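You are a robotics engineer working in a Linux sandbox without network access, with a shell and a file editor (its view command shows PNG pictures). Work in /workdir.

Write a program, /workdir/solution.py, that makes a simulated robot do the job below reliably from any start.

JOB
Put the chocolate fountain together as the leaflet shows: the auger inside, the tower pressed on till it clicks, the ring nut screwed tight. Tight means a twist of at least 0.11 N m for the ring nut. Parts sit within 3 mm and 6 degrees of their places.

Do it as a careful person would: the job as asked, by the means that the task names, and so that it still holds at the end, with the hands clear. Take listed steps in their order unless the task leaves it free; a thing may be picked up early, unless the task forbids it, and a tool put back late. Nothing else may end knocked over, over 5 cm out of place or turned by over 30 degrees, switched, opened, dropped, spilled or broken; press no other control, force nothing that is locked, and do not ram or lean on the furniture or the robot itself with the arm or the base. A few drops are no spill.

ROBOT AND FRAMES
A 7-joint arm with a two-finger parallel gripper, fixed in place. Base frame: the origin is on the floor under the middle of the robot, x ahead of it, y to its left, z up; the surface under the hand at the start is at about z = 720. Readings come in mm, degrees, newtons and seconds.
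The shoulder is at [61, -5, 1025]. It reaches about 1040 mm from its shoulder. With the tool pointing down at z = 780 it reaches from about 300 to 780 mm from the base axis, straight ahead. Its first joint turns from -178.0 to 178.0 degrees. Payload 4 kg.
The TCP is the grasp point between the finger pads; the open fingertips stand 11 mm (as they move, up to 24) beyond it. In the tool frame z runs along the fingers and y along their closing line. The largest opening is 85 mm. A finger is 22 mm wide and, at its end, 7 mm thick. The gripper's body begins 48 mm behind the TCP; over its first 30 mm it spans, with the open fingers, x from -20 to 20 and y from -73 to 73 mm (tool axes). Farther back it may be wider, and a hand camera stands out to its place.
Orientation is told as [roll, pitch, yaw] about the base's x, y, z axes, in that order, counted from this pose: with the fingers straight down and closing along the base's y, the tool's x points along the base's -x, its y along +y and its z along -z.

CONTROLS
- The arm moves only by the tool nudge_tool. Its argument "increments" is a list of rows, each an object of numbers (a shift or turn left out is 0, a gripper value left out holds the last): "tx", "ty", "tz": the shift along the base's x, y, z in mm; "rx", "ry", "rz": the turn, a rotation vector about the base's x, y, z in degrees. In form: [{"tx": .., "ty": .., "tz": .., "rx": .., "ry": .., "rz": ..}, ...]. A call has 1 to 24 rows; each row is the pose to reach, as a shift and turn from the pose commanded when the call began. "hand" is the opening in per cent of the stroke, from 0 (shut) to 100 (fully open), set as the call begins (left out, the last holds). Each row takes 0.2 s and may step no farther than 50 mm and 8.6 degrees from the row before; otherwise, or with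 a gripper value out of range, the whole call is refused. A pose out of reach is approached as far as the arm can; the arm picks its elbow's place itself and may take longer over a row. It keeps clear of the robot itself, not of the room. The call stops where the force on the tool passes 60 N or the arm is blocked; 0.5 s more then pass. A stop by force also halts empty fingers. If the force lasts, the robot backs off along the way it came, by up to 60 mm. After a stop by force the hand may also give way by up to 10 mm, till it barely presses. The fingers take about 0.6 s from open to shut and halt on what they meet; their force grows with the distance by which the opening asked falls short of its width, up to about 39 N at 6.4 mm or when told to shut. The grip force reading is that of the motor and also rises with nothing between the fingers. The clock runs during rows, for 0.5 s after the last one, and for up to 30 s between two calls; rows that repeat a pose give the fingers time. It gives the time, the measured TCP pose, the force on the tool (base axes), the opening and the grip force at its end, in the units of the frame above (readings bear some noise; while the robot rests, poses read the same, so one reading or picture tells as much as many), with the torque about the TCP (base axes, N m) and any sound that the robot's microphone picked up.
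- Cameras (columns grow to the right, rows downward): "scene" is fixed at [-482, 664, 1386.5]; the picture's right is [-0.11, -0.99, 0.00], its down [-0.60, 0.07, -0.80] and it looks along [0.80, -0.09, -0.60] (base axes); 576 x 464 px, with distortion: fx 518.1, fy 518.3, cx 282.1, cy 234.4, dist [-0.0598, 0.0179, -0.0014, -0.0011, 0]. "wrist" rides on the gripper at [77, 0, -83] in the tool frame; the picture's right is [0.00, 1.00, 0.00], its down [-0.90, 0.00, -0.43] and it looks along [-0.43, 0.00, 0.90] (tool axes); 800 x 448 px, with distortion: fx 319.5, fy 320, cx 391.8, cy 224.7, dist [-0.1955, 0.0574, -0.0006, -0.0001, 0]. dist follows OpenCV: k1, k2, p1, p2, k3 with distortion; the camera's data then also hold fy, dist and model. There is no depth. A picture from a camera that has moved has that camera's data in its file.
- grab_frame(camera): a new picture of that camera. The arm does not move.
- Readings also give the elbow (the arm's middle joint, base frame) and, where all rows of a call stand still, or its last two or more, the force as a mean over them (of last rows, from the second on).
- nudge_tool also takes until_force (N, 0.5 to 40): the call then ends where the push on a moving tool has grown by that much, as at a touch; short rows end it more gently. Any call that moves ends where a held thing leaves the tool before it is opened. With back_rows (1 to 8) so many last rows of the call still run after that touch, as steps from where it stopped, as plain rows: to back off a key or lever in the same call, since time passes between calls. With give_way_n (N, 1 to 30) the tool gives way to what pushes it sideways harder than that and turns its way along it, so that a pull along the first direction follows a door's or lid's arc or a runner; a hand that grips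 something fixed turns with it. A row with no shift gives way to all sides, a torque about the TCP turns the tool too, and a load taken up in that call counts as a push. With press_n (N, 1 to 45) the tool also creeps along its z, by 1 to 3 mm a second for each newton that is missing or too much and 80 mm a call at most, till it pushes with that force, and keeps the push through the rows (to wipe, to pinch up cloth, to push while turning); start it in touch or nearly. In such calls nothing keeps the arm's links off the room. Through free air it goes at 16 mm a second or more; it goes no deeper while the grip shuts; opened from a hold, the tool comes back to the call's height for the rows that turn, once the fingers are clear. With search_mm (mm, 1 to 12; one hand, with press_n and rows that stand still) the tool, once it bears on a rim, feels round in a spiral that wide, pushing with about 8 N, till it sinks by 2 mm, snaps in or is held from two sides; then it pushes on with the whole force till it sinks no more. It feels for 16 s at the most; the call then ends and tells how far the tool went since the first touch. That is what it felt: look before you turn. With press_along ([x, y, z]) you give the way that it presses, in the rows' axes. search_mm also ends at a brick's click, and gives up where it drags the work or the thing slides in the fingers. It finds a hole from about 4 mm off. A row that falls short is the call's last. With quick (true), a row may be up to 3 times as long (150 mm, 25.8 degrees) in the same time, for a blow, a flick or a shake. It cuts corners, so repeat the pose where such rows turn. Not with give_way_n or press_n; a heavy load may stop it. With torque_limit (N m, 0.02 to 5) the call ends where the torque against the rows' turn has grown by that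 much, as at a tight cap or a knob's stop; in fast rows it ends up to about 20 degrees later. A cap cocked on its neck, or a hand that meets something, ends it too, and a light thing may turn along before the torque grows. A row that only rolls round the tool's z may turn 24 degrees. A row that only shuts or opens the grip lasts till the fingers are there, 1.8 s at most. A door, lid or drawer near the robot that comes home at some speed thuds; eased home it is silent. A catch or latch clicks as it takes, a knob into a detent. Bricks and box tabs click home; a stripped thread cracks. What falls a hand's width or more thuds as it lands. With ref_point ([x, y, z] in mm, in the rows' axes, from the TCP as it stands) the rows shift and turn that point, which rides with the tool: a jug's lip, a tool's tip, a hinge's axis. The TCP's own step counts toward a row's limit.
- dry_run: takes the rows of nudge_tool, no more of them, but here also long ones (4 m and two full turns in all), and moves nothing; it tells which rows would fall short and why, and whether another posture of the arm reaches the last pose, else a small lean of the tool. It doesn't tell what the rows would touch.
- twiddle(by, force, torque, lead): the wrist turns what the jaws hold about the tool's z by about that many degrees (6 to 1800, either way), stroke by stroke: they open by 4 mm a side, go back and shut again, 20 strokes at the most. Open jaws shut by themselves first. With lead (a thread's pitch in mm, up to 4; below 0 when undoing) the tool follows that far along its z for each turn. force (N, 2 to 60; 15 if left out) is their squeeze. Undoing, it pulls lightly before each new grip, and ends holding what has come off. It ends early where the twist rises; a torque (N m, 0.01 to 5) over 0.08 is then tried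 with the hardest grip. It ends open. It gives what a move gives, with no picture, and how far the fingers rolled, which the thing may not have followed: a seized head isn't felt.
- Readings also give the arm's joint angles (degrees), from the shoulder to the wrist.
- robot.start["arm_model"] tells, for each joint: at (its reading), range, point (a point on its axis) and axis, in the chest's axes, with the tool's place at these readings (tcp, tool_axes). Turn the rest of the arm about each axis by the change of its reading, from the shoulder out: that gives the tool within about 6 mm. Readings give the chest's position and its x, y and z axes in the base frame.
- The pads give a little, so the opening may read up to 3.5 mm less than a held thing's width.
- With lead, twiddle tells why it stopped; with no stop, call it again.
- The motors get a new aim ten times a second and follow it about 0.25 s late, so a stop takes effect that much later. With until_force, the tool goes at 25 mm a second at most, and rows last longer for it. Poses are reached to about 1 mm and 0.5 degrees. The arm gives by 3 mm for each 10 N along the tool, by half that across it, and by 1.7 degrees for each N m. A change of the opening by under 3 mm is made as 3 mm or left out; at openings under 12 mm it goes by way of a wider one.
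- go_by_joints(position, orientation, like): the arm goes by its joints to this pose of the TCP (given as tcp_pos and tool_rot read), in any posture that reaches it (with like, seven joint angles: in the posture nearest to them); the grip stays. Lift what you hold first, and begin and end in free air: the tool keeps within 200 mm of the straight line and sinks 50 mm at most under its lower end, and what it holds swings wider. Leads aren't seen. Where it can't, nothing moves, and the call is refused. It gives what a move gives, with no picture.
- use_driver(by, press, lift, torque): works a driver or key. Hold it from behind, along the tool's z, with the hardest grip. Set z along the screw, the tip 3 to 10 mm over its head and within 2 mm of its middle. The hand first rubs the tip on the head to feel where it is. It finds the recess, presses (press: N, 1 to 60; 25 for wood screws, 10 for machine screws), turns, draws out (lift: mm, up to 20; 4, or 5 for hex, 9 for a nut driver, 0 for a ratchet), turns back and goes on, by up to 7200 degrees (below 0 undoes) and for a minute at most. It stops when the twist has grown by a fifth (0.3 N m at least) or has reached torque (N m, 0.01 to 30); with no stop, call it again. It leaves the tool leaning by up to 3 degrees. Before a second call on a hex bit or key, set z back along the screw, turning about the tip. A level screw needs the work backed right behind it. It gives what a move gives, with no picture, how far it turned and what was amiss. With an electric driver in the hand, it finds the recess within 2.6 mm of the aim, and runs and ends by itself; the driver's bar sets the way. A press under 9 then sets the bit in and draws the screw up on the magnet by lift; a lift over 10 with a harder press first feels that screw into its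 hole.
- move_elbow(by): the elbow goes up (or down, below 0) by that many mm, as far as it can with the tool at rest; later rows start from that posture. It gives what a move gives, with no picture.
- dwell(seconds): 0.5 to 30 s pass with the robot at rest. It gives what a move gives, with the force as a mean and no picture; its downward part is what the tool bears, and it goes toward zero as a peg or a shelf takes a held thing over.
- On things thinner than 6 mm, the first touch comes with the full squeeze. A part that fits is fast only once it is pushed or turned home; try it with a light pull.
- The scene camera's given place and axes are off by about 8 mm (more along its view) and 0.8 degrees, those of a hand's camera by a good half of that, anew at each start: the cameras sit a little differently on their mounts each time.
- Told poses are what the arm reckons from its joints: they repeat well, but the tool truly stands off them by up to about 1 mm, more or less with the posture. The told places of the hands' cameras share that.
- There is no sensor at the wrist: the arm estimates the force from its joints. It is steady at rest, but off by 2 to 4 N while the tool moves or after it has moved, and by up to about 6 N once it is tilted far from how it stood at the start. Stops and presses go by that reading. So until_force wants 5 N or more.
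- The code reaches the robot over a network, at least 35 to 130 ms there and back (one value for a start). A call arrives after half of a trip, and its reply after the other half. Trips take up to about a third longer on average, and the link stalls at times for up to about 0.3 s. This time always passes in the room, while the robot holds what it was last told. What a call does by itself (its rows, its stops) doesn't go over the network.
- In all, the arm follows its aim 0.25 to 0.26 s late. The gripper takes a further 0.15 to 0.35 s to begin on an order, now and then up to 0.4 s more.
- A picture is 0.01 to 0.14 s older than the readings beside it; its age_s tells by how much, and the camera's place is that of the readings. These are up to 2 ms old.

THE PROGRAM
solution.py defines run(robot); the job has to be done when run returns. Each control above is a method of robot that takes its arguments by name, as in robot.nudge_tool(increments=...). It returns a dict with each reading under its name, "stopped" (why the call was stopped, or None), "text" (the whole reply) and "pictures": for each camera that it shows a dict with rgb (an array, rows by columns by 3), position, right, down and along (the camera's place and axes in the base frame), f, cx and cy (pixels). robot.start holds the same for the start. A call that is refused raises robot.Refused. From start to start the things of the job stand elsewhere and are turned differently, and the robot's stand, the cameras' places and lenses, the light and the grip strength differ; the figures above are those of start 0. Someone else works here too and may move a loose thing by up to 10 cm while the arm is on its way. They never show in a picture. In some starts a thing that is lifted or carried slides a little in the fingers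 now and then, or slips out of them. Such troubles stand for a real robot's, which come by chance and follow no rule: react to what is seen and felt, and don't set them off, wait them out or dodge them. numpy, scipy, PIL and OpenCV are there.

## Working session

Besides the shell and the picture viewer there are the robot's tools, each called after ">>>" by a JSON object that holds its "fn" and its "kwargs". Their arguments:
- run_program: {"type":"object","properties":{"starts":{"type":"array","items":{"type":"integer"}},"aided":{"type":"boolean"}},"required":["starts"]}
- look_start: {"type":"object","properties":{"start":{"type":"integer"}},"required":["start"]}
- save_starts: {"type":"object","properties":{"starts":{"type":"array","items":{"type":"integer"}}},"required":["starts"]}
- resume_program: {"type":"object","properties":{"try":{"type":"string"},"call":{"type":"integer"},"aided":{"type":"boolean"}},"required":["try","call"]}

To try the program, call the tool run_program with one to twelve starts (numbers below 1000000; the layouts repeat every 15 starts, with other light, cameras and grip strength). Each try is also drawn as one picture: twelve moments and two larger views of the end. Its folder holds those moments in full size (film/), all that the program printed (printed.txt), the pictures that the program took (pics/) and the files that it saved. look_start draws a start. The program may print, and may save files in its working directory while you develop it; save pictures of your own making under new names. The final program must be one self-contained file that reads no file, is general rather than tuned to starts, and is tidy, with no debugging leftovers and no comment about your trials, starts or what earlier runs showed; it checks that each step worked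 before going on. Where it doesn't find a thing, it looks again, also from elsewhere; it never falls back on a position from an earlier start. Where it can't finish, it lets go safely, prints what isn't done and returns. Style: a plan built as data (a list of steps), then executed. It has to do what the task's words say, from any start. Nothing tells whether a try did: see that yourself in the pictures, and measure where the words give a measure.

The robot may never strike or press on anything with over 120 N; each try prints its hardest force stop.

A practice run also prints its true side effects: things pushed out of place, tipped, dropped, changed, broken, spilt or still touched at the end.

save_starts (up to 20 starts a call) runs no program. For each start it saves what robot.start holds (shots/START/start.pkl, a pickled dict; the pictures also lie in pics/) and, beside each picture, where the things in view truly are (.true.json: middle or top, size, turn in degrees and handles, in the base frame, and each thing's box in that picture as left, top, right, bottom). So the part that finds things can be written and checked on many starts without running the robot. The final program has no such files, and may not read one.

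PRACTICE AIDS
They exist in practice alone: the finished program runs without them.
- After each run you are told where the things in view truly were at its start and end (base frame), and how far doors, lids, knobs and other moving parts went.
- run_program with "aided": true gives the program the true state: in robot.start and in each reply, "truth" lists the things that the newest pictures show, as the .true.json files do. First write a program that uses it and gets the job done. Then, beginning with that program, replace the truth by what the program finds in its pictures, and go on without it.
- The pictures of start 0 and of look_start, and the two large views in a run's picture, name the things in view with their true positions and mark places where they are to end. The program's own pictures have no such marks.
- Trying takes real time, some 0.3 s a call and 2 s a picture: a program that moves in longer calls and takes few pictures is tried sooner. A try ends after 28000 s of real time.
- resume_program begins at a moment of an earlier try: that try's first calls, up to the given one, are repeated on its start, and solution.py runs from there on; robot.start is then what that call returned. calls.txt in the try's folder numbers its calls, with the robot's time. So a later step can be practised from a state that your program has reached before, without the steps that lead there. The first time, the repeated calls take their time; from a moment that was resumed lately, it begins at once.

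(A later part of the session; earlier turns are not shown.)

```bash
cd /workdir; cat dev/src/d_hand.py dev/src/g_grips.py
```

```text
# ---------------------------------------------------------------- the robot's shape and joints

SHOULDER = np.array([60.0, 0.0, 1024.9])
UPPER_ARM, FOREARM, HAND_LENGTH, ELBOW_OFFSET = 420.8, 314.3, 309.5, 12.3
JOINT_LOW = np.array([-170, -120, -170, 6, -170, -113, -171])
JOINT_HIGH = np.array([170, 120, 170, 141, 170, 113, 171])
TOOL_DOWN = np.diag([-1.0, 1.0, -1.0])
LENS = Pose([77, 0, -83], spin(-25.5, 1))
OPEN = 85.0


def fingertip(gap):
    """How far the fingertips stand beyond the TCP."""
    return 11 + 0.93 * (np.sqrt(57.15 ** 2 - (gap / 2 - 4.9) ** 2) - 43.04)


@lru_cache(None)
def fingers(gap, margin=0.0):
    """The two pads and then their links, in the tool frame."""
    tip, inner = fingertip(gap), gap / 2

    def slice_of(side, half_width, y0, y1, z):
        return face(-half_width - margin, half_width + margin, side * (y0 - margin / 2), side * (y1 + margin), z)

    pieces = [((11, inner, inner + 7, tip + margin), (11, inner, inner + 7, tip - 38), 3.5),
              ((8, inner + 7, inner + 12, tip - 9), (9, inner + 7, inner + 16, tip - 38), 5),
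              ((12, inner + 1, inner + 17, tip - 38), (14, inner + 1, inner + 32, tip - 50), 7),
              ((19.5, inner + 1, inner + 13, tip - 42), (19.5, 6, 25, -78), 7),
              ((14, inner + 12, inner + 32, tip - 50), (14, 30, 56 + 0.2 * gap, -92), 10)]
    return [Block(slice_of(side, *near), slice_of(side, *far), spacing=spacing)
            for near, far, spacing in pieces for side in (-1, 1)]


HAND_BODY = [Block(face(-20, 20, -36, 36, -62), face(-34, 34, -43, 43, -92), spacing=9),
             Block(face(-38, 38, -40, 40, -92), face(-44, 44, -44, 44, -140), spacing=14),
             Block(LENS.outer(np.array(face(-22, 22, -22, 22, 2))), LENS.outer(np.array(face(-22, 22, -22, 22, -32))),
                   spacing=7),
             Block(face(-64, 100, -15, 15, -100), face(-64, 100, -15, 15, -135), spacing=14),
             Block(face(-46, 90, -48, 48, -135), face(-46, 90, -48, 48, -178), spacing=20),
             Block(face(-46, 46, -46, 46, -178), face(-48, 48, -55, 55, -355), spacing=28)]


@lru_cache(None)
def hand_points(gap):
    return np.vstack([block.skin for block in fingers(gap) + HAND_BODY])


def joints_for(tool):
    """The joint angles that reach a tool pose with the elbow up, or None."""
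    wrist = tool.at(-HAND_LENGTH) - SHOULDER
    cosine = (wrist @ wrist - UPPER_ARM ** 2 - FOREARM ** 2) / (2 * UPPER_ARM * FOREARM)
    if abs(cosine) > 1:
        return None
    elbow, heading = np.degrees(np.arccos(cosine)), bearing(wrist)
    lift = bearing([wrist[2], np.hypot(*wrist[:2])]) - bearing([UPPER_ARM + FOREARM * cosine,
                                                                FOREARM * np.sqrt(1 - cosine ** 2)])
    rest = (spin(heading) @ spin(lift + elbow, 1)).T @ tool.R @ spin(180)
    roll = bearing(rest[:, 2])
    roll = wrapped(roll + 180) if abs(roll) > 125 else roll
    rest = spin(-roll) @ rest
    bend = bearing([rest[2, 2], rest[0, 2]])
    joints = np.array([heading, lift, 0, elbow, -roll, bend, -bearing((spin(-bend, 1) @ rest)[:, 0])])
    return joints if ((JOINT_LOW <= joints) & (joints <= JOINT_HIGH)).all() else None


def tool_at(joints):
    upper = spin(joints[0]) @ spin(joints[1], 1)
    fore = upper @ spin(-joints[2]) @ spin(joints[3], 1)
    hand = fore @ spin(-joints[4]) @ spin(joints[5], 1) @ spin(180 - joints[6])
    return Pose(SHOULDER + upper @ [0, -ELBOW_OFFSET, UPPER_ARM] + fore @ [0, ELBOW_OFFSET, FOREARM]
                + HAND_LENGTH * hand[:, 2], hand)


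def hand_turn(heading, lean):
    """The tool's axes with its camera toward heading and its fingers leaning that way from straight down."""
    return spin(heading) @ spin(-lean, 1) @ spin(180, 0)


def distance_of(points, world, without=(), cap=40.0):
    """The least distance between the points and the world's bodies."""
    least = cap
    for shape, pose in bodies_of(world, without):
        offsets = points - pose.outer(shape.middle)
        near = np.einsum("pd,pd->p", offsets, offsets) < (shape.reach + max(least, 0)) ** 2
        if near.any():
            least = min(least, float(shape.distance(pose.inner(points[near])).min()))
    return least


def clearance(tool, gap, world, load=None, without=()):
    """The room left round the hand and its load, which is a part's name and its pose in the tool frame."""
    points = hand_points(round(gap))
    if load:
        points = np.vstack([points, load[1].outer(SHAPES[load[0]].skin)])
    points = tool.outer(points)
    column = np.hypot(*(points[points[:, 2] < SHOULDER[2]] - SHOULDER)[:, :2].T).min(initial=999) - 110
    return min(distance_of(points, world, without), points[:, 2].min() - TABLE_Z, column)


def raised(tool, rise):
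    """The tool that much higher, and drawn in as far as the arm's reach asks; or None."""
    inward = unit((SHOULDER - tool.p) * [1, 1, 0])
    for pull in range(0, int(1.5 * rise) + 1, 10):
        lifted = tool.shifted(rise * UP + pull * inward)
        if joints_for(lifted) is not None:
            return lifted
    return None


def route(joints, goal, gap, world, load=None):
    """Joint postures that lead to the goal clear of everything, by way of raised ones where needed; or None."""
    def room(posture):
        return clearance(tool_at(posture), gap, world, load)

    def free(a, b, margin):
        count = int(np.abs(b - a).max() / 3 + np.linalg.norm(tool_at(a).p - tool_at(b).p) / 15) + 2
        return all(room(a + (b - a) * share) > margin for share in np.linspace(0, 1, count))

    def ways_up(posture):
        tool, margin, ways = tool_at(posture), min(room(posture) - 3, 10), {0: []}
        for rise, back in product((40, 80, 130, 190, 260), (0, 50, 100)):
            stops = [tool.shifted(-back * tool.axis)] if back else []
            stops.append(raised((stops or [tool])[0], rise))
            way = [joints_for(stop) if stop else None for stop in stops]
            if rise not in ways and all(b is not None and free(a, b, margin) for a, b in zip([posture] + way, way)):
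                ways[rise] = way
        return ways

    end = joints_for(goal)
    if end is None:
        return None
    if free(joints, end, 25):
        return [end]
    ups, downs = ways_up(joints), ways_up(end)
    for margin, (up, down) in product((25, 15, 8), sorted(product(ups, downs), key=sum)):
        if free((ups[up] or [joints])[-1], (downs[down] or [end])[-1], margin):
            return ups[up] + downs[down][::-1] + [end]
    return None


def viewpoints(target, distance, heading, lean=12):
    """Tool poses in reach that have the target in the free part of the wrist picture, the wished-for one first."""
    sight = LENS.p + distance * spin(-12.5, 1)[:, 2]
    choices = product((0, 20, -20, 45, -45, 80, -80, 120, -120), (0, 8, -8, 16, 25), (0, 10, 20, 30))
    for aside, forward, outward in sorted(choices, key=lambda c: abs(c[0]) / 3 + abs(c[1]) + c[2]):
        axes = turn(outward * unit(np.cross(target - SHOULDER, UP))) @ hand_turn(heading + aside, lean + forward)
        tool = Pose(target - axes @ sight, axes)
        if joints_for(tool) is not None:
            yield tool


# ---------------------------------------------------------------- ways to hold the parts

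@dataclass(frozen=True)
class Grip:
    """A way to hold a part: the tool's pose in the part's frame, and the finger gaps when shut and when open."""
    tool: Pose
    width: float
    opening: float
    cost: float = 0.0


@dataclass(frozen=True)
class Hold:
    """A grip at one of its headings round a part, with the tool's pose in the room."""
    grip: Grip
    tool: Pose
    cost: float


def grip_at(axes, in_part, in_tool, width, opening, cost):
    """The grip that brings a point of the part to a point that is given from the middle of the fingertips."""
    return Grip(Pose(in_part - axes @ (in_tool + fingertip(width) * UP), axes), width, opening, cost)


def ring_grips(width, lowest, leans, cost=0.0):
    """Grips across a ring from above, with the pads' lowest corners at the given height. The first lean is best."""
    grips = []
    for lean, (play, tightness) in product(leans, ((16, 0), (8, 6))):
        sine = np.sin(np.radians(lean))
        aside = -5 * sine - lean / 10
        height = lowest + 11 * abs(sine) + aside * sine
        grips.append(grip_at(hand_turn(0, lean), height * UP, aside * EX, width, width + play,
                             cost + tightness + 0.3 * abs(lean - leans[0])))
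    return grips


def side_grips(width, height, past, leans, cost=0.0):
    """Grips across a rod at the given height, with the fingertips so far past its axis. The first lean is best."""
    return [grip_at(hand_turn(0, lean), height * UP, -past * UP, width, width + play,
                    cost + tightness + 0.3 * abs(wrapped(lean - leans[0])))
            for lean, (play, tightness) in product(leans, ((22, 0), (12, 6)))]


def wall_grips():
    """Pinches of the bowl's wall, with the hand leaning outward and the camera to either side."""
    return [grip_at(spin(25, 1) @ hand_turn(side, 0), np.array([77.5, 0, 18]), np.zeros(3), 6.0, opening, cost)
            for side, (opening, cost) in product((90, -90), ((30, 0), (22, 6)))]


GRIPS = {
    "bowl": wall_grips(),
    "auger": ring_grips(21, 100, (0, 12, -12, 24)) + side_grips(21, 100, 7, (65, 50, 78), 20),
    "tower": side_grips(42.3, 66, 13, (68, 58, 76)) + side_grips(38.4, 91, 13, (70, 60, 80), 10),
    "large tier": ring_grips(50.6, 17.5, (50, 56)),
    "medium tier": ring_grips(46.8, 18, (15, 28, 40, 3)),
    "small tier": ring_grips(42, 18, (15, 28, 40, 3)),
    "crown": ring_grips(56.8, 1.5, (10, 22, 0, 35)) + ring_grips(56.8, 3.5, (10, 22, 0), 8),
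    "ring nut": ring_grips(40, 8, (8, 0, 20, 32)) + side_grips(40, 13, 6, (70, 55), 40),
}
SHIFTING_GRIPS = {
    "tower": side_grips(42.3, 66, 13, (90, -90, 110, -110, -70)) + side_grips(46.4, 35, 13, (90, -90, 110, -110), 10),
    "auger": side_grips(21, 61, 7, (90, -90, 110, -110, -70)),
    "ring nut": ring_grips(40, 10, (-12, -25, 45)) + side_grips(40, 11, 6, (90, -90, 110, -110), 10),
}
BACK_OFF = 55.0


def backed_off(tool, by=BACK_OFF):
    return tool.shifted(-by * tool.axis)


def strain(joints):
    """How near the arm is to its limits, or to postures in which it can't move the tool finely."""
    _, _, _, elbow, roll, bend, twist = np.abs(joints)
    return (0.5 * max(25 - elbow, 0) + 0.4 * max(25 - bend, 0) + 0.3 * max(bend - 100, 0) + 0.3 * max(elbow - 130, 0)
            + 0.05 * roll + 0.3 * max(roll - 90, 0) + 0.01 * twist + 0.2 * max(twist - 150, 0))


def hold_cost(name, grip, tool, rise, world):
    """What speaks against taking or leaving a part so, and moving it straight up by rise; None if it can't be."""
    path = [(tool, grip.width), (tool, grip.opening), (backed_off(tool, 25), grip.opening),
            (backed_off(tool), grip.opening)] + [(tool.shifted(share * rise * UP), grip.width) for share in (0.3, 0.6, 1)]
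    postures = [joints_for(pose) for pose, _ in (path[0], path[3], path[-1])]
    if any(joints is None for joints in postures) or np.ptp(postures, axis=0).max() > 70:
        return None
    tips = tool.outer(hand_points(round(grip.width)))
    if tips[:, 2].min() < TABLE_Z + 0.7 or distance_of(tips, {"board": world["board"]}) < 0.7:
        return None
    room = 12.0
    for pose, gap in path:
        room = min(room, distance_of(pose.outer(hand_points(round(gap))), world, [name, "board"], cap=room))
        if room < 2:
            return None
    return grip.cost + 0.4 * (12 - room) ** 2 + max(map(strain, postures)) + 25 * abs(tool.R[2, 1])


def holds(name, pose, grips, rise, world, step=10):
    """The ways in which the hand can be on the part at this pose, the best first."""
    found = []
    for grip, heading in product(grips, range(0, 360, step)):
        tool = pose @ Pose(R=spin(heading)) @ grip.tool
        cost = hold_cost(name, grip, tool, rise, world) if tool.axis[2] < -0.1 else None
        if cost is not None:
            found.append(Hold(grip, tool, cost))
    return sorted(found, key=lambda hold: hold.cost)
```

```bash
cd /workdir; cat dev/src/f_find.py; cat dev/rec.py; cat dev/mk.sh dev/ed.py dev/sum.sh
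```

```text
# ---------------------------------------------------------------- finding the kit

BASE_ON_BOARD = Pose([45, 0, 0])
PEGS_ON_BOARD = {"pin": Pose([90, -150, 0]), "peg": Pose([85, -255, 0])}
FLAT, LOOSE, FIXED = (20, 20, 0, 0, 0, 5), (6, 6, 3, 8, 8, 8), (0,) * 6
GLIMPSED, FOUND, CLEAR = 0.35, 0.45, 0.65


def peaks(scores, places, apart, count):
    """The indices of the best scores whose places lie apart."""
    scores, found = np.array(scores, float), []
    while len(found) < count and np.isfinite(scores).any():
        found.append(int(scores.argmax()))
        scores[np.linalg.norm(places - places[found[-1]], axis=1) < apart] = -np.inf
    return found


def find_board(view):
    """The rough pose of the pink board that has the red base on it, or None."""
    xs, ys = np.arange(-500, 1000, 8), np.arange(-1000, 1000, 8)
    places, plain = grid(xs, ys, [BOARD_Z]), np.median(view.pinkness)
    red = (sample(view.pinkness, view.project(places + 26 * UP)) > plain + 0.65) & view.sees(places + 26 * UP)
    filled = cv2.GaussianBlur(red.reshape(len(xs), len(ys)).astype(np.float32), None, 5).ravel()
    pinkness = np.clip(view.pinkness, plain - 0.4, plain + 0.4)
    rim, _ = SHAPES["board"].edges(None, 6)
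    shifts = grid(steps_within(30, 6), steps_within(30, 6), [0])[:, None]
    best, best_contrast = None, 0.12
    for index, heading in product([i for i in peaks(filled, places, 100, 5) if filled[i] > 0.4], range(0, 360, 3)):
        board = Pose(places[index], spin(heading)) @ BASE_ON_BOARD.inverse()
        lines = board.outer(rim * [0.93, 0.97, 1]), board.outer(rim * [1.07, 1.03, 1])
        seen = view.sees(lines[0]) & view.sees(lines[1])
        inside, outside = (sample(pinkness, view.project(line[seen] + shifts)) for line in lines)
        contrast = (inside - outside).sum(1) / max(seen.sum(), len(rim) / 2)
        if contrast.max() > best_contrast:
            best, best_contrast = board.shifted(shifts[contrast.argmax(), 0]), contrast.max()
    return best


def square(reach, step):
    return grid(steps_within(reach, step), steps_within(reach, step), [0])


def best_of(name, poses, shifts, views, world):
    """The best match among all of these poses at all of these shifts."""
    scores = np.array([scan(name, pose, shifts, views, world) for pose in poses])
    which, shift = np.unravel_index(scores.argmax(), scores.shape)
    return poses[which].shifted(shifts[shift])


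def find_fixtures(board, views):
    """The base, the board with its pegs and the leaflet, from the board's rough pose; or None."""
    base = board @ BASE_ON_BOARD
    facing = [view for view in views if view.trace(SHAPES["base"], base, [], 5)[2] > 0.4]
    for view in facing:
        view.place(view.mount, base.p - best_of("base", [base], square(60, 1.5), [view], {}).p)
    world = fit({"base": base}, {"base": FIXED}, facing, drift=40)
    world = fit(world, {"base": FLAT}, views, drift=0.3, remount=True)
    if support("base", world["base"], views, world)[0] < FOUND:
        return None
    boards = [Pose(world["base"].p, spin(angle) @ board.R) @ BASE_ON_BOARD.inverse() for angle in steps_within(9, 0.4)]
    world["board"] = best_of("board", boards, square(2, 1), views, world)
    world = fit(world, {"base": FLAT, "board": FLAT}, views, drift=0.3, remount=True)
    return {**world, **{name: world["board"] @ place for name, place in PEGS_ON_BOARD.items()}}


def find_leaflet(views, world):
    behind = world["board"] @ Pose([250, 0, TABLE_Z - BOARD_Z])
    guess = best_of("leaflet", [behind @ Pose(R=spin(angle)) for angle in steps_within(24, 1.5)],
                    grid(steps_within(80, 3), steps_within(130, 4), [0]) @ behind.R.T, views[:2], world)
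    return fit({**world, "leaflet": guess}, {"leaflet": FLAT}, views, reach=4)["leaflet"]


def rests(name):
    """The ways in which a part can rest on a level surface, with its middle over the origin, the usual ones first."""
    shape = SHAPES[name]

    def resting(axes):
        lowest = (shape.section @ [-np.hypot(*axes[2, :2]), axes[2, 2]]).min()
        return Pose(-lowest * UP - axes @ shape.middle * [1, 1, 0], axes)

    standing, inverted = [resting(np.eye(3))], [resting(spin(180, 0))]
    if name == "tower":
        return [[resting(spin(heading) @ spin(94, 1)) for heading in range(0, 360, 5)], standing + inverted]
    if name in ("auger", "ring nut"):
        step = 6 if name == "auger" else 15
        return [standing, [resting(spin(heading) @ spin(90, 1)) for heading in range(0, 360, step)]]
    return [standing, inverted]


def grounded(places, world, ramp=20.0):
    """The places put down on the board or the table. Near the board's edge a part rests on both."""
    outside = (np.abs(world["board"].inner(places)[..., :2]) - BOARD_TOP[-1][:2]).max(-1)
    return places * [1, 1, 0] + np.interp(outside, [0, ramp], [BOARD_Z, TABLE_Z])[..., None] * UP


def cluttered_tiles(views, world):
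    """Squares of the table round the board, those first in which the pictures show most that isn't known yet.

    Each comes with the three views that show it best, wiped of what is known.
    """
    tiles = world["board"].outer(grid(np.arange(-170, 340, 60), steps_within(480, 60), [0]))
    points = (tiles[:, None] + square(24, 12) + 10 * UP).reshape(-1, 3)
    wiped = [view.wiped(bodies_of(world, ["board", "pin"])) for view in views]
    seen = np.array([view.sees(points, bodies_of(world)) for view in views]).reshape(len(views), len(tiles), -1)
    clutter = [sample(cv2.GaussianBlur(np.linalg.norm(view.outline, axis=2), None, 5), view.project(points))
               for view in wiped]
    clutter = (np.reshape(clutter, seen.shape) * seen).sum(0) / (seen.sum(0) + 0.5)
    clutter *= world["board"].inner(points)[:, 0].reshape(clutter.shape) > -160
    worth = seen.mean(2) ** 2 / [np.linalg.norm(view.camera.p - tiles, axis=1) for view in views]
    return [(tiles[i], [wiped[k] for k in np.argsort(worth[:, i])[-3:]])
            for i in np.argsort(-np.sort(clutter)[:, -4:].mean(1))]


def leanings(name, pose, count=2):
    """The pose, and the part leant a little to all sides about its middle."""
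    middle, step = pose.outer(SHAPES[name].middle), np.degrees(2.2 / SHAPES[name].reach)
    return [pose.turned(turn(pose.R @ lean), middle) for lean in square(count, 1) * step]


def refined(name, guess, views, world):
    """The guess fitted to the pictures, and how sure it is that the part is there."""
    views = sorted(views, key=lambda view: -view.trace(SHAPES[name], guess, bodies_of(world, [name]), 5)[2]
                   / np.linalg.norm(view.camera.p - guess.p))
    shifts = grid(steps_within(6, 1), steps_within(6, 1), (-2.5, 0, 2.5))
    guess = best_of(name, leanings(name, guess), shifts, views[:3], world)
    pose = fit({**world, name: guess}, {name: LOOSE}, views)[name]
    share, in_view = support(name, pose, views, world)
    return pose, share * min(in_view / 0.5, 1)


def located(name, pose, view, world, slack, reach, leans=2):
    """The part's pose near the given one in a single picture, and the share of its outline that is found there.

    Where the given pose doesn't fit well, the part is sought within reach of it. Without slack along z, it
    keeps its height.
    """
    def fitted(start):
        found = fit({**world, name: start}, {name: slack}, [view], reach=3.5, axes=axes)[name]
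        return found, support(name, found, [view], world)[0]

    axes = pose.R if pose.tilt < 45 else np.eye(3)
    best, best_share = fitted(pose)
    if best_share < CLEAR:
        sight = pose.outer(SHAPES[name].middle) - view.camera.p
        step = 3 * np.linalg.norm(sight) / view.focal[0]
        depths = steps_within(reach, step * np.linalg.norm(sight) / SHAPES[name].reach) if slack[2] else [0]
        shifts = grid(steps_within(reach, step), steps_within(reach, step), depths)
        shifts = shifts @ (swing(UP, sight) if slack[2] else axes).T
        poses, soft = leanings(name, pose, leans), view.softened(1.5)
        scores = np.array([scan(name, start, shifts, [soft], world) for start in poses])
        for which in np.argsort(-scores.max(1))[:3]:
            found, share = fitted(poses[which].shifted(shifts[scores[which].argmax()]))
            if share > best_share + 0.04:
                best, best_share = found, share
    return best, best_share


def find_part(name, views, world):
    """The part's pose anywhere on the table, or None."""
    tiles, spots = cluttered_tiles(views, world), square(30, 2.5) @ world["board"].R.T
    best, best_score = None, 0.7
    for group in rests(name):
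        guesses, scores = [], []
        for (tile, near_views), rest in product(tiles[:max(900 // len(group), 16)], group):
            shifts = grounded(tile + spots, world) - tile
            matches = scan(name, rest.shifted(tile), shifts, near_views, {})
            guesses.append(rest.shifted(tile + shifts[matches.argmax()]))
            scores.append(matches.max())
        for index in peaks(scores, np.array([guess.p for guess in guesses]), 15, 6):
            if scores[index] < 0.6 * max(scores):
                break
            pose, share = refined(name, guesses[index], views, world)
            if share > FOUND and share + scores[index] > best_score:
                best, best_score = pose, share + scores[index]
        if best:
            return best
    return None


# ---- practice recorder
import pickle as _pickle, traceback as _tb, time as _time
np.set_printoptions(suppress=True, precision=1, linewidth=200)
_LOG, _SNAPS, _TRUTH = [], [], {}
_NAMES = {'fountain base': 'base', 'fountain bowl': 'bowl', 'fountain tower': 'tower', 'chocolate fountain kit board': 'board', 'chocolate fountain leaflet': 'leaflet'}
def _say(*a): _LOG.append(f'[{len(_R.log) - 1} p{len(_SNAPS) - 1} {_R.t:.0f}s] ' + ' '.join(str(x) for x in a))
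def _lean(rep): return {k: rep[k] for k in rep.keys() if k not in ('pictures', 'arm_model')}
class _Rec:
    def __init__(s, robot):
        s._r = robot; s.start = robot.start; s.Refused = robot.Refused; s.log = [('start', {}, _lean(robot.start))]; s.t = 0
    def __getattr__(s, name):
        def f(**kw):
            try: rep = getattr(s._r, name)(**kw)
            except s.Refused as e:
                s.log.append((name, kw, str(e))); _say('REFUSED', name, e); raise
            s.log.append((name, kw, _lean(rep))); s.t = rep.get('time', s.t)
            if name == 'grab_frame':
                _TRUTH.clear(); _TRUTH.update({_NAMES.get(t['name'], t['name']): t for t in rep.get('truth') or []})
                j = _JOB[0]; P = lambda p: (p.p, p.R)
                _SNAPS.append(dict(i=len(s.log) - 1, cam=kw['camera'], world={n: P(p) for n, p in j.world.items()}, held=j.held, mounted=list(j.mounted),
                                   grip=j.grip and (P(j.grip.tool), j.grip.width, j.grip.opening, j.grip.cost), mount=P(j.arm.mount), tool=P(j.arm.tool), gap=j.arm.gap, joints=j.arm.joints, truth=dict(_TRUTH)))
            if rep.get('heard') or rep.get('stopped') or name == 'twiddle':
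                _say(name, 'heard', rep.get('heard'), '|', (rep.get('stopped') or '').replace('the force on the tool changed by as much as was asked', 'TOUCH').split('; the commanded')[0][:110], rep.get('tcp_pos'), rep.get('ft_force'), rep.get('finger_gap'), rep.get('fingers rolled', ''))
            return rep
        return f
_JOB = []
def _wrap(name, after=None, before=None):
    f = getattr(Job, name)
    def g(self, *a, **k):
        b = before(self, *a) if before else None
        r = f(self, *a, **k)
        if after: after(self, r, b, *a)
        return r
    setattr(Job, name, g)
def _d(a, b): return f'{a.p - b.p} {angle_between(a.axis, b.axis):.1f}deg'
def _err(n, p): return f"ERR {p.outer(SHAPES[n].middle) - _TRUTH[n]['centre']} tilt {p.tilt:.0f}/{_TRUTH[n]['tilt']}" if n in _TRUTH and p else ''
_wrap('__init__', before=lambda s, r: _JOB.insert(0, s))
_wrap('take', before=lambda s, n, h: _say('TAKE', n, 'cost %.0f' % h.cost, 'lean %.0f' % angle_between(h.tool.axis, -UP), 'open', h.grip.opening, joints_for(h.tool).round()), after=lambda s, r, b, n, h: _say('  gap', s.grip.width))
_wrap('look_closely', before=lambda s, n: s.world[n], after=lambda s, r, b, n: _say('  close look', _d(s.world[n], b), _err(n, s.world[n])))
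def _mg(s, r, b, v):
    t = s.arm.tool.shifted(v.drift); p = t @ s.grip.tool.inverse()
    _say('  grip', _d(s.grip.tool.inverse(), b.inverse()), 'sup %.2f' % support(s.held, p, [v], s.world)[0], 'at', p.p - s.world['base'].p, 'tilt %.1f' % p.tilt, _err(s.held, p))
_wrap('measure_grip', before=lambda s, v: s.grip.tool, after=_mg)
def _at(s): p = s.arm.tool @ s.grip.tool.inverse(); return p.p - s.world['base'].p
_low = Job.lower
def _lower(s, a, e, o, *m, **k):
    b = _at(s) - o; r = _low(s, a, e, o, *m, **k); _say('  lower', b, '->', _at(s) - o, 'F', s.arm.force); return r
Job.lower = _lower
_wrap('find_on_fountain', after=lambda s, r, b, n, v: _say('  SEAT', n, r and (_d(r, s.on_axis(PLACES[n].seat)), '%.2f' % support(n, r, [v], s.world)[0]), _err(n, r), _err('base', s.world['base'])))
_wrap('put_down', before=lambda s, t: _say('PUT DOWN', s.held, t.p))
_wrap('find_missing', before=lambda s: [n for n in PLACES if n not in s.world], after=lambda s, r, b: b and _say('SEARCHED', {n: n in s.world and (s.world[n].outer(SHAPES[n].middle).round().tolist(), round(s.world[n].tilt)) for n in b}))
_run = run; _print = print
def print(*a): _print(*a); _say('>>>', *a)
def run(robot):
    global _R
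    _R = _Rec(robot); t0 = _time.process_time()
    try: _run(_R)
    except Exception: print(_tb.format_exc())
    finally:
        _say('CPU %.0f s' % (_time.process_time() - t0))
        open('log.txt', 'w').write('\n'.join(_LOG) + '\n')
        _pickle.dump((_R.log, _SNAPS), open('snaps.pkl', 'wb'))
cd /workdir; if [ "$1" = final ]; then cat dev/src/*.py > solution.py; else cat dev/src/*.py dev/rec.py > solution.py; fi; python3 -m py_compile solution.py && wc -l solution.py
import re
def sub(f,a,b):
    s=open(f).read(); assert s.count(a)==1,(f,a,s.count(a)); open(f,'w').write(s.replace(a,b))
def method(f,name,new,indent='    '):
    s=open(f).read(); m=re.search(rf'^{indent}def {name}\(.*?(?=^\n?{indent}(def |# ---|@)|^\n\n\S|\Z)',s,re.S|re.M); assert m,name
    open(f,'w').write(s[:m.start()]+(new.strip('\n')+'\n' if new else '')+s[m.end()+(0 if new else 1):])
def func(f,name,new):
    s=open(f).read(); m=re.search(rf'^def {name}\(.*?(?=^\n\n\S|\Z)',s,re.S|re.M); assert m,name
    open(f,'w').write(s[:m.start()]+(new.strip('\n')+'\n' if new else '')+s[m.end()+(0 if new else 2):])
A,B,C,D,E,F,G,H=[f'/workdir/dev/src/{n}.py' for n in 'a_base b_shapes c_vision d_hand e_arm f_find g_grips h_job'.split()]; R='/workdir/dev/rec.py'
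# usage: sum.sh RUN  -> the notable lines of each try's log
for d in /workdir/runs/$1_*; do echo "== $(basename $d)"; grep -E ">>>|heard (pop|snap|[a-mo-z])|REFUSED|SEARCHED|PUT DOWN|CPU" $d/log.txt | sed 's/nudge_tool heard//; s/the commanded.*//; s/ | .*//' | cut -c1-170 | head -${2:-22}; done
```

```bash
cd /workdir; ls -lt dev/*.py | head -12; cat dev/e0.py dev/e1.py; cat $(ls -t dev/*.py | head -1); cat dev/load.py
```

```text
-rw-r--r-- 1 agent agent 3600 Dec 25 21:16 dev/e1.py
-rw-r--r-- 1 agent agent  563 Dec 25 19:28 dev/tws.py
-rw-r--r-- 1 agent agent 1565 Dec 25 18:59 dev/t_rand.py
-rw-r--r-- 1 agent agent 1223 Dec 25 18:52 dev/t_plan.py
-rw-r--r-- 1 agent agent 3669 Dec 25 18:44 dev/load.py
-rw-r--r-- 1 agent agent  781 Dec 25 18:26 dev/calls.py
-rw-r--r-- 1 agent agent 1234 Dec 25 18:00 dev/e0.py
-rw-r--r-- 1 agent agent  768 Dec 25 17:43 dev/ed.py
-rw-r--r-- 1 agent agent 4424 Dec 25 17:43 dev/rec.py
-rw-r--r-- 1 agent agent 1032 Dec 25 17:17 dev/mkexp.py
-rw-r--r-- 1 agent agent 1192 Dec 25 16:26 dev/t_grip.py
-rw-r--r-- 1 agent agent 2087 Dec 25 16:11 dev/t_rz.py
def prep(robot):
    global j,a
    j=restored(robot); a=j.arm; j.count_as_mounted('ring nut')
def show(t):
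    r=_R.log[-1][2]; _say(t,a.tool.p,'F',np.array(r.get('mean force',r['ft_force'])).round(1).tolist(),'Tz',r['torque'][2],'gap',a.gap,r['grip_force'],'CLICKED' if a.tower_clicked else 'popped')
def byj(tool,like):
    return a.call('go_by_joints',position=tool.p.tolist(),orientation=Rotation.from_matrix(tool.R@TOOL_DOWN).as_euler('xyz',degrees=True).tolist(),like=list(map(float,like)))
def step(d,n=2,**k): return a.call('nudge_tool',increments=[dict(tx=float(d[0]),ty=float(d[1]),tz=float(d[2]))]*n,**k)
def yaws():
    a.look(); _say('TRUTH',{n:(t['centre'],t['yaw'],t['tilt']) for n,t in _TRUTH.items() if n in('tower','ring nut','base')})
def recover(tool):
    a.set_gap(50); show('opened')
    if a.tower_clicked: return
    up=tool.shifted(18*UP); a.glide(up,pace=5); a.set_gap(28); byj(up,joints_for(up)); show('over')
    a.glide(up.shifted(-14*UP),pace=1.5,until_force=5); show('touch')
    for f in (10,16,22,28):
        if a.tower_clicked: break
        a.call("nudge_tool", increments=[{}] * 5, press_n=f, press_along=[0, 0, -1]); show(f'press {f}')
    byj(up,joints_for(up)); show('lifted'); a.set_gap(50)
np.set_printoptions(suppress=True, precision=2, linewidth=200)
def nut_in_tool():
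    v=a.look(); n='ring nut'
    p=fit(j.world,{n:(2,2,1.5,0,0,0)},[v],reach=3)[n]; j.world[n]=p
    t=_TRUTH.get(n,{})
    return a.tool.inner(p.at(15)), p.at(15)-a.tool.p, round(support(n,p,[v],j.world)[0],2), t.get('centre'), t.get('yaw')
def roll(by,pos=None):
    jt=a.joints.copy(); jt[6]-=by
    return a.swing_to(Pose(a.tool.p if pos is None else pos, a.tool.R@spin(by)),jt)
def yaw():
    a.look(); t=_TRUTH.get('ring nut',{}); u=_TRUTH.get('tower',{}); return t.get('yaw'),t.get('centre'),u.get('yaw')
def unclick(tool,k):
    for d in (1.5,2.5,3.5,5):
        a.set_gap(44); a.set_gap(38.5); step(spin(100*k)@[d,0,0]); s1=a.tower_clicked; step(-spin(100*k)@[d,0,0]); a.set_gap(50); _say('  pushed',d,s1,a.tower_clicked)
        if not a.tower_clicked: break
    a.draw_back(backed_off(a.tool,30))
def st(): return f"{np.round(a.tool.p-j.world['base'].p,1)} F{np.round(a.force).astype(int)} g{a.gap}{' C' if a.tower_clicked else ' p'}"
def reclick(h,gap,depth,opening=None):
    tool=j.reach_top(h,gap); a.settle(tool,0.5); out=[]
    a.glide(tool.shifted(-depth*UP),pace=1.5,until_force=5); out.append(st())
    for f in (12,22,26,32):
        if not a.tower_clicked: a.call("nudge_tool", increments=[{}] * 6, press_n=f, press_along=[0, 0, -1])
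    out.append(f'{f} '+st())
    a.ease_off(); out.append(st())
    if opening: a.set_gap(opening); out.append(st())
    a.draw_back(j.tips_on_axis(tool.R,230,a.gap)); _say('RE',h,gap,' | '.join(out),'=>',a.tower_clicked)
def nroll(by,rows,**k):
    w=by*a.tool.axis
    return a.call('nudge_tool',increments=[dict(zip(('rx','ry','rz'),map(float,w*(i+1)/rows))) for i in range(rows)],**k)
def nut_xy():
    v=a.look(); n='ring nut'
    p=fit(j.world,{n:(2,2,1.5,0,0,0)},[v],reach=3)[n]; j.world[n]=p; t=_TRUTH.get(n,{})
    return p.at(15), t.get('yaw'), _TRUTH.get('tower',{}).get('yaw')
def mv(d,by=0,rows=3,**k):
    w=np.r_[d,by*a.tool.axis]
    return a.call('nudge_tool',increments=[dict(zip(('tx','ty','tz','rx','ry','rz'),map(float,w*(i+1)/rows))) for i in range(rows)],**k)
Z=np.zeros(3)
def firm(forces,h=197,gap=46,depth=11,opening=54):
    tool=j.reach_top(h,gap); a.settle(tool,0.5); out=[]
    a.glide(tool.shifted(-depth*UP),pace=1.5,until_force=5); out.append(st())
    for f in forces: a.call("nudge_tool", increments=[{}] * 8, press_n=f, press_along=[0, 0, -1]); out.append(st())
    a.ease_off(); a.set_gap(opening)
    a.draw_back(j.tips_on_axis(tool.R,230,a.gap)); _say('RE',' | '.join(out),'=>',a.tower_clicked)
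def calib():
    global C
    r0=a.joints[6]
    mv(Z,r0-100,8); R1=a.tool.R; n1=nut_xy()[0]; mv(Z,180,14); R2=a.tool.R; n2=nut_xy()[0]
    C=np.r_[np.linalg.solve((R1-R2)[:2,:2],(n1-n2)[:2]),0]; _say('S calib',C)
def nut(): return nut_xy()[0]-a.tool.R@C
def centre(j7):
    mv(Z,a.joints[6]-j7,max(int(abs(a.joints[6]-j7)/15),1)+1); n=nut()
    for k in range(8):
        d=n+(fingertip(40)-5)*UP-a.tool.p
        if np.linalg.norm(d*[1,1,.2])<0.3: break
        mv(d*(1 if k==0 else .5),0,2)
    return n,k
def tw(by,f=2,tq=0.2):
    s=a.call('twiddle',by=by,force=f,torque=tq,lead=2 if by>0 else -2) or ''; r=_R.log[-1][2]; ok=a.tower_clicked
    if a.gap<48: a.set_gap(52)
    n=nut_xy()
    _say('S tw',by,f,'rolled',r['fingers rolled'],r['strokes'],r.get('heard'),'pC'[ok],'pC'[a.tower_clicked],'h %.1f'%(n[0][2]-15-j.world['base'].p[2]),n[1:],s[:90]); return s,n[0][2]-15-j.world['base'].p[2]
def again():
    if not a.tower_clicked:
        a.draw_back(backed_off(a.tool,30)); reclick(197,46,11,54); j.reach_top(199,50)
np.set_printoptions(suppress=True, precision=2, linewidth=200)
def nut_in_tool():
    v=a.look(); n='ring nut'
    p=fit(j.world,{n:(2,2,1.5,0,0,0)},[v],reach=3)[n]; j.world[n]=p
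    t=_TRUTH.get(n,{})
    return a.tool.inner(p.at(15)), p.at(15)-a.tool.p, round(support(n,p,[v],j.world)[0],2), t.get('centre'), t.get('yaw')
def roll(by,pos=None):
    jt=a.joints.copy(); jt[6]-=by
    return a.swing_to(Pose(a.tool.p if pos is None else pos, a.tool.R@spin(by)),jt)
def yaw():
    a.look(); t=_TRUTH.get('ring nut',{}); u=_TRUTH.get('tower',{}); return t.get('yaw'),t.get('centre'),u.get('yaw')
def unclick(tool,k):
    for d in (1.5,2.5,3.5,5):
        a.set_gap(44); a.set_gap(38.5); step(spin(100*k)@[d,0,0]); s1=a.tower_clicked; step(-spin(100*k)@[d,0,0]); a.set_gap(50); _say('  pushed',d,s1,a.tower_clicked)
        if not a.tower_clicked: break
    a.draw_back(backed_off(a.tool,30))
def st(): return f"{np.round(a.tool.p-j.world['base'].p,1)} F{np.round(a.force).astype(int)} g{a.gap}{' C' if a.tower_clicked else ' p'}"
def reclick(h,gap,depth,opening=None):
    tool=j.reach_top(h,gap); a.settle(tool,0.5); out=[]
    a.glide(tool.shifted(-depth*UP),pace=1.5,until_force=5); out.append(st())
    for f in (12,22,26,32):
        if not a.tower_clicked: a.call("nudge_tool", increments=[{}] * 6, press_n=f, press_along=[0, 0, -1])
    out.append(f'{f} '+st())
    a.ease_off(); out.append(st())
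    if opening: a.set_gap(opening); out.append(st())
    a.draw_back(j.tips_on_axis(tool.R,230,a.gap)); _say('RE',h,gap,' | '.join(out),'=>',a.tower_clicked)
def nroll(by,rows,**k):
    w=by*a.tool.axis
    return a.call('nudge_tool',increments=[dict(zip(('rx','ry','rz'),map(float,w*(i+1)/rows))) for i in range(rows)],**k)
def nut_xy():
    v=a.look(); n='ring nut'
    p=fit(j.world,{n:(2,2,1.5,0,0,0)},[v],reach=3)[n]; j.world[n]=p; t=_TRUTH.get(n,{})
    return p.at(15), t.get('yaw'), _TRUTH.get('tower',{}).get('yaw')
def mv(d,by=0,rows=3,**k):
    w=np.r_[d,by*a.tool.axis]
    return a.call('nudge_tool',increments=[dict(zip(('tx','ty','tz','rx','ry','rz'),map(float,w*(i+1)/rows))) for i in range(rows)],**k)
Z=np.zeros(3)
def firm(forces,h=197,gap=46,depth=11,opening=54):
    tool=j.reach_top(h,gap); a.settle(tool,0.5); out=[]
    a.glide(tool.shifted(-depth*UP),pace=1.5,until_force=5); out.append(st())
    for f in forces: a.call("nudge_tool", increments=[{}] * 8, press_n=f, press_along=[0, 0, -1]); out.append(st())
    a.ease_off(); a.set_gap(opening)
    a.draw_back(j.tips_on_axis(tool.R,230,a.gap)); _say('RE',' | '.join(out),'=>',a.tower_clicked)
def calib():
    global C
    r0=a.joints[6]
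    mv(Z,r0-100,8); R1=a.tool.R; n1=nut_xy()[0]; mv(Z,180,14); R2=a.tool.R; n2=nut_xy()[0]
    C=np.r_[np.linalg.solve((R1-R2)[:2,:2],(n1-n2)[:2]),0]; _say('S calib',C)
def nut(): return nut_xy()[0]-a.tool.R@C
def centre(j7):
    mv(Z,a.joints[6]-j7,max(int(abs(a.joints[6]-j7)/15),1)+1); n=nut()
    for k in range(8):
        d=n+(fingertip(40)-5)*UP-a.tool.p
        if np.linalg.norm(d*[1,1,.2])<0.3: break
        mv(d*(1 if k==0 else .5),0,2)
    return n,k
def tw(by,f=2,tq=0.2):
    s=a.call('twiddle',by=by,force=f,torque=tq,lead=2 if by>0 else -2) or ''; r=_R.log[-1][2]; ok=a.tower_clicked
    if a.gap<48: a.set_gap(52)
    n=nut_xy()
    _say('S tw',by,f,'rolled',r['fingers rolled'],r['strokes'],r.get('heard'),'pC'[ok],'pC'[a.tower_clicked],'h %.1f'%(n[0][2]-15-j.world['base'].p[2]),n[1:],s[:90]); return s,n[0][2]-15-j.world['base'].p[2]
def again():
    if not a.tower_clicked:
        a.draw_back(backed_off(a.tool,30)); reclick(197,46,11,54); j.reach_top(199,50)
import glob,pickle,sys,time
for _f in sorted(glob.glob('/workdir/dev/src/*.py')): exec(compile(open(_f).read(),_f,'exec'))
from PIL import Image
np.set_printoptions(suppress=True,precision=2,linewidth=200)
def log_of(run): return pickle.load(open(glob.glob(f'/workdir/runs/{run}*')[0]+'/log.pkl','rb'))
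def view_of(l,mount=Pose()):
    tool=Pose(l['p'],l['R']); cov=[(b,tool) for b in fingers(round(l.get('gap',85)),2.0)+HAND_BODY[:1]] if l.get('cam','wrist')=='wrist' else []
    v=View(l['pic'],mount if l.get('cam','wrist')=='wrist' else Pose(),cov); v.rgb=l['pic']['rgb']; v.tool=tool; return v
def overlay(v,world,names=None,k=1.0,box=None,dot=1):
    x0,y0,x1,y1=box or (0,0,*v.size); M=np.array([[k,0,-k*x0],[0,k,-k*y0]],float)
    im=cv2.warpAffine(v.rgb,M,(int(k*(x1-x0)),int(k*(y1-y0))),flags=cv2.INTER_CUBIC)
    for n in names or world:
        P,N,s=v.trace(SHAPES[n],world[n],bodies_of(world,[n]),4)
        for u in v.project(P)@M[:,:2].T+M[:,2]: cv2.circle(im,tuple(np.round(u*8).astype(int)),8*dot-3,(0,80,255),-1,cv2.LINE_AA,3)
    return im
def zoom(v,world,n,size=420,names=None):
    P,N,s=v.trace(SHAPES[n],world[n],[],4)
    if len(P)==0: return np.zeros((size,size,3),np.uint8)
    uv=v.project(P); c=(uv.min(0)+uv.max(0))/2; h=(uv.max(0)-uv.min(0)).max()/2+10
    im=overlay(v,world,names or [n],size/2/h,(c[0]-h,c[1]-h,c[0]+h,c[1]+h)); return cv2.resize(im,(size,size))
def sheet(ims,cols,out='/tmp/m.png'):
    h=max(i.shape[0] for i in ims); w=max(i.shape[1] for i in ims); W=np.zeros((h*((len(ims)+cols-1)//cols),w*cols,3),np.uint8)
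    for j,i in enumerate(ims): W[j//cols*h:j//cols*h+i.shape[0],j%cols*w:j%cols*w+i.shape[1]]=i
    Image.fromarray(W).save(out)
TRUE={'fountain base':'base','fountain bowl':'bowl','fountain tower':'tower','chocolate fountain kit board':'board','chocolate fountain leaflet':'leaflet'}
DEBUG=False
def rec_of(run): return pickle.load(open(sorted(glob.glob(f'/workdir/runs/*{run}'))[-1]+'/rec.pkl','rb'))
def shots_of(rec):
    out=[]; truth={}
    for i,(n,kw,r) in enumerate(rec):
        if isinstance(r,str): continue
        if 'tcp_pos' in r: last=r
        for t in r.get('truth') or []: truth[TRUE.get(t['name'],t['name'])]=t
        if n=='grab_frame':
            R=Rotation.from_euler('xyz',last['tool_rot'],degrees=True).as_matrix()@TOOL_DOWN
            out.append(dict(i=i,cam=kw['camera'],pic=r['pictures'][kw['camera']],p=np.array(last['tcp_pos']),R=R,gap=last['finger_gap'],truth=dict(truth)))
    return out
import json,os
def run_dir(run): return sorted(glob.glob(f'/workdir/runs/*{run}*' if run[0]!='s' else f'/workdir/runs/*{run}'))[-1]
def snaps_of(run):
    d=run_dir(run); log,S=pickle.load(open(d+'/snaps.pkl','rb'))
    files=sorted((f for f in glob.glob(d+'/pics/*.png') if not os.path.basename(f).startswith('000')),key=lambda f:int(os.path.basename(f).split('_')[0]))
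    assert len(files)==len(S),(len(files),len(S))
    for s,f in zip(S,files): s['file']=f
    return log,S
class _Arm: pass
def job_at(s):
    d=json.load(open(s['file'][:-4]+'.json')); d['rgb']=np.array(Image.open(s['file']).convert('RGB'))
    j=Job.__new__(Job); j.arm=_Arm(); j.arm.tool=Pose(*s['tool']); j.arm.gap=s['gap']; j.arm.mount=Pose(*s['mount']); j.arm.joints=s['joints']
    j.world={n:Pose(*p) for n,p in s['world'].items()}; j.held=s['held']; j.mounted=list(s['mounted']); j.grip=s['grip'] and Grip(Pose(*s['grip'][0]),*s['grip'][1:])
    v=view_of(dict(pic=d,p=j.arm.tool.p,R=j.arm.tool.R,gap=s['gap'],cam=s['cam']),j.arm.mount); j.arm.look=lambda:v
    return j,v
def full_world(j,v):
    w=dict(j.world)
    if j.held: w[j.held]=j.arm.tool.shifted(v.drift)@j.grip.tool.inverse()
    return w
```

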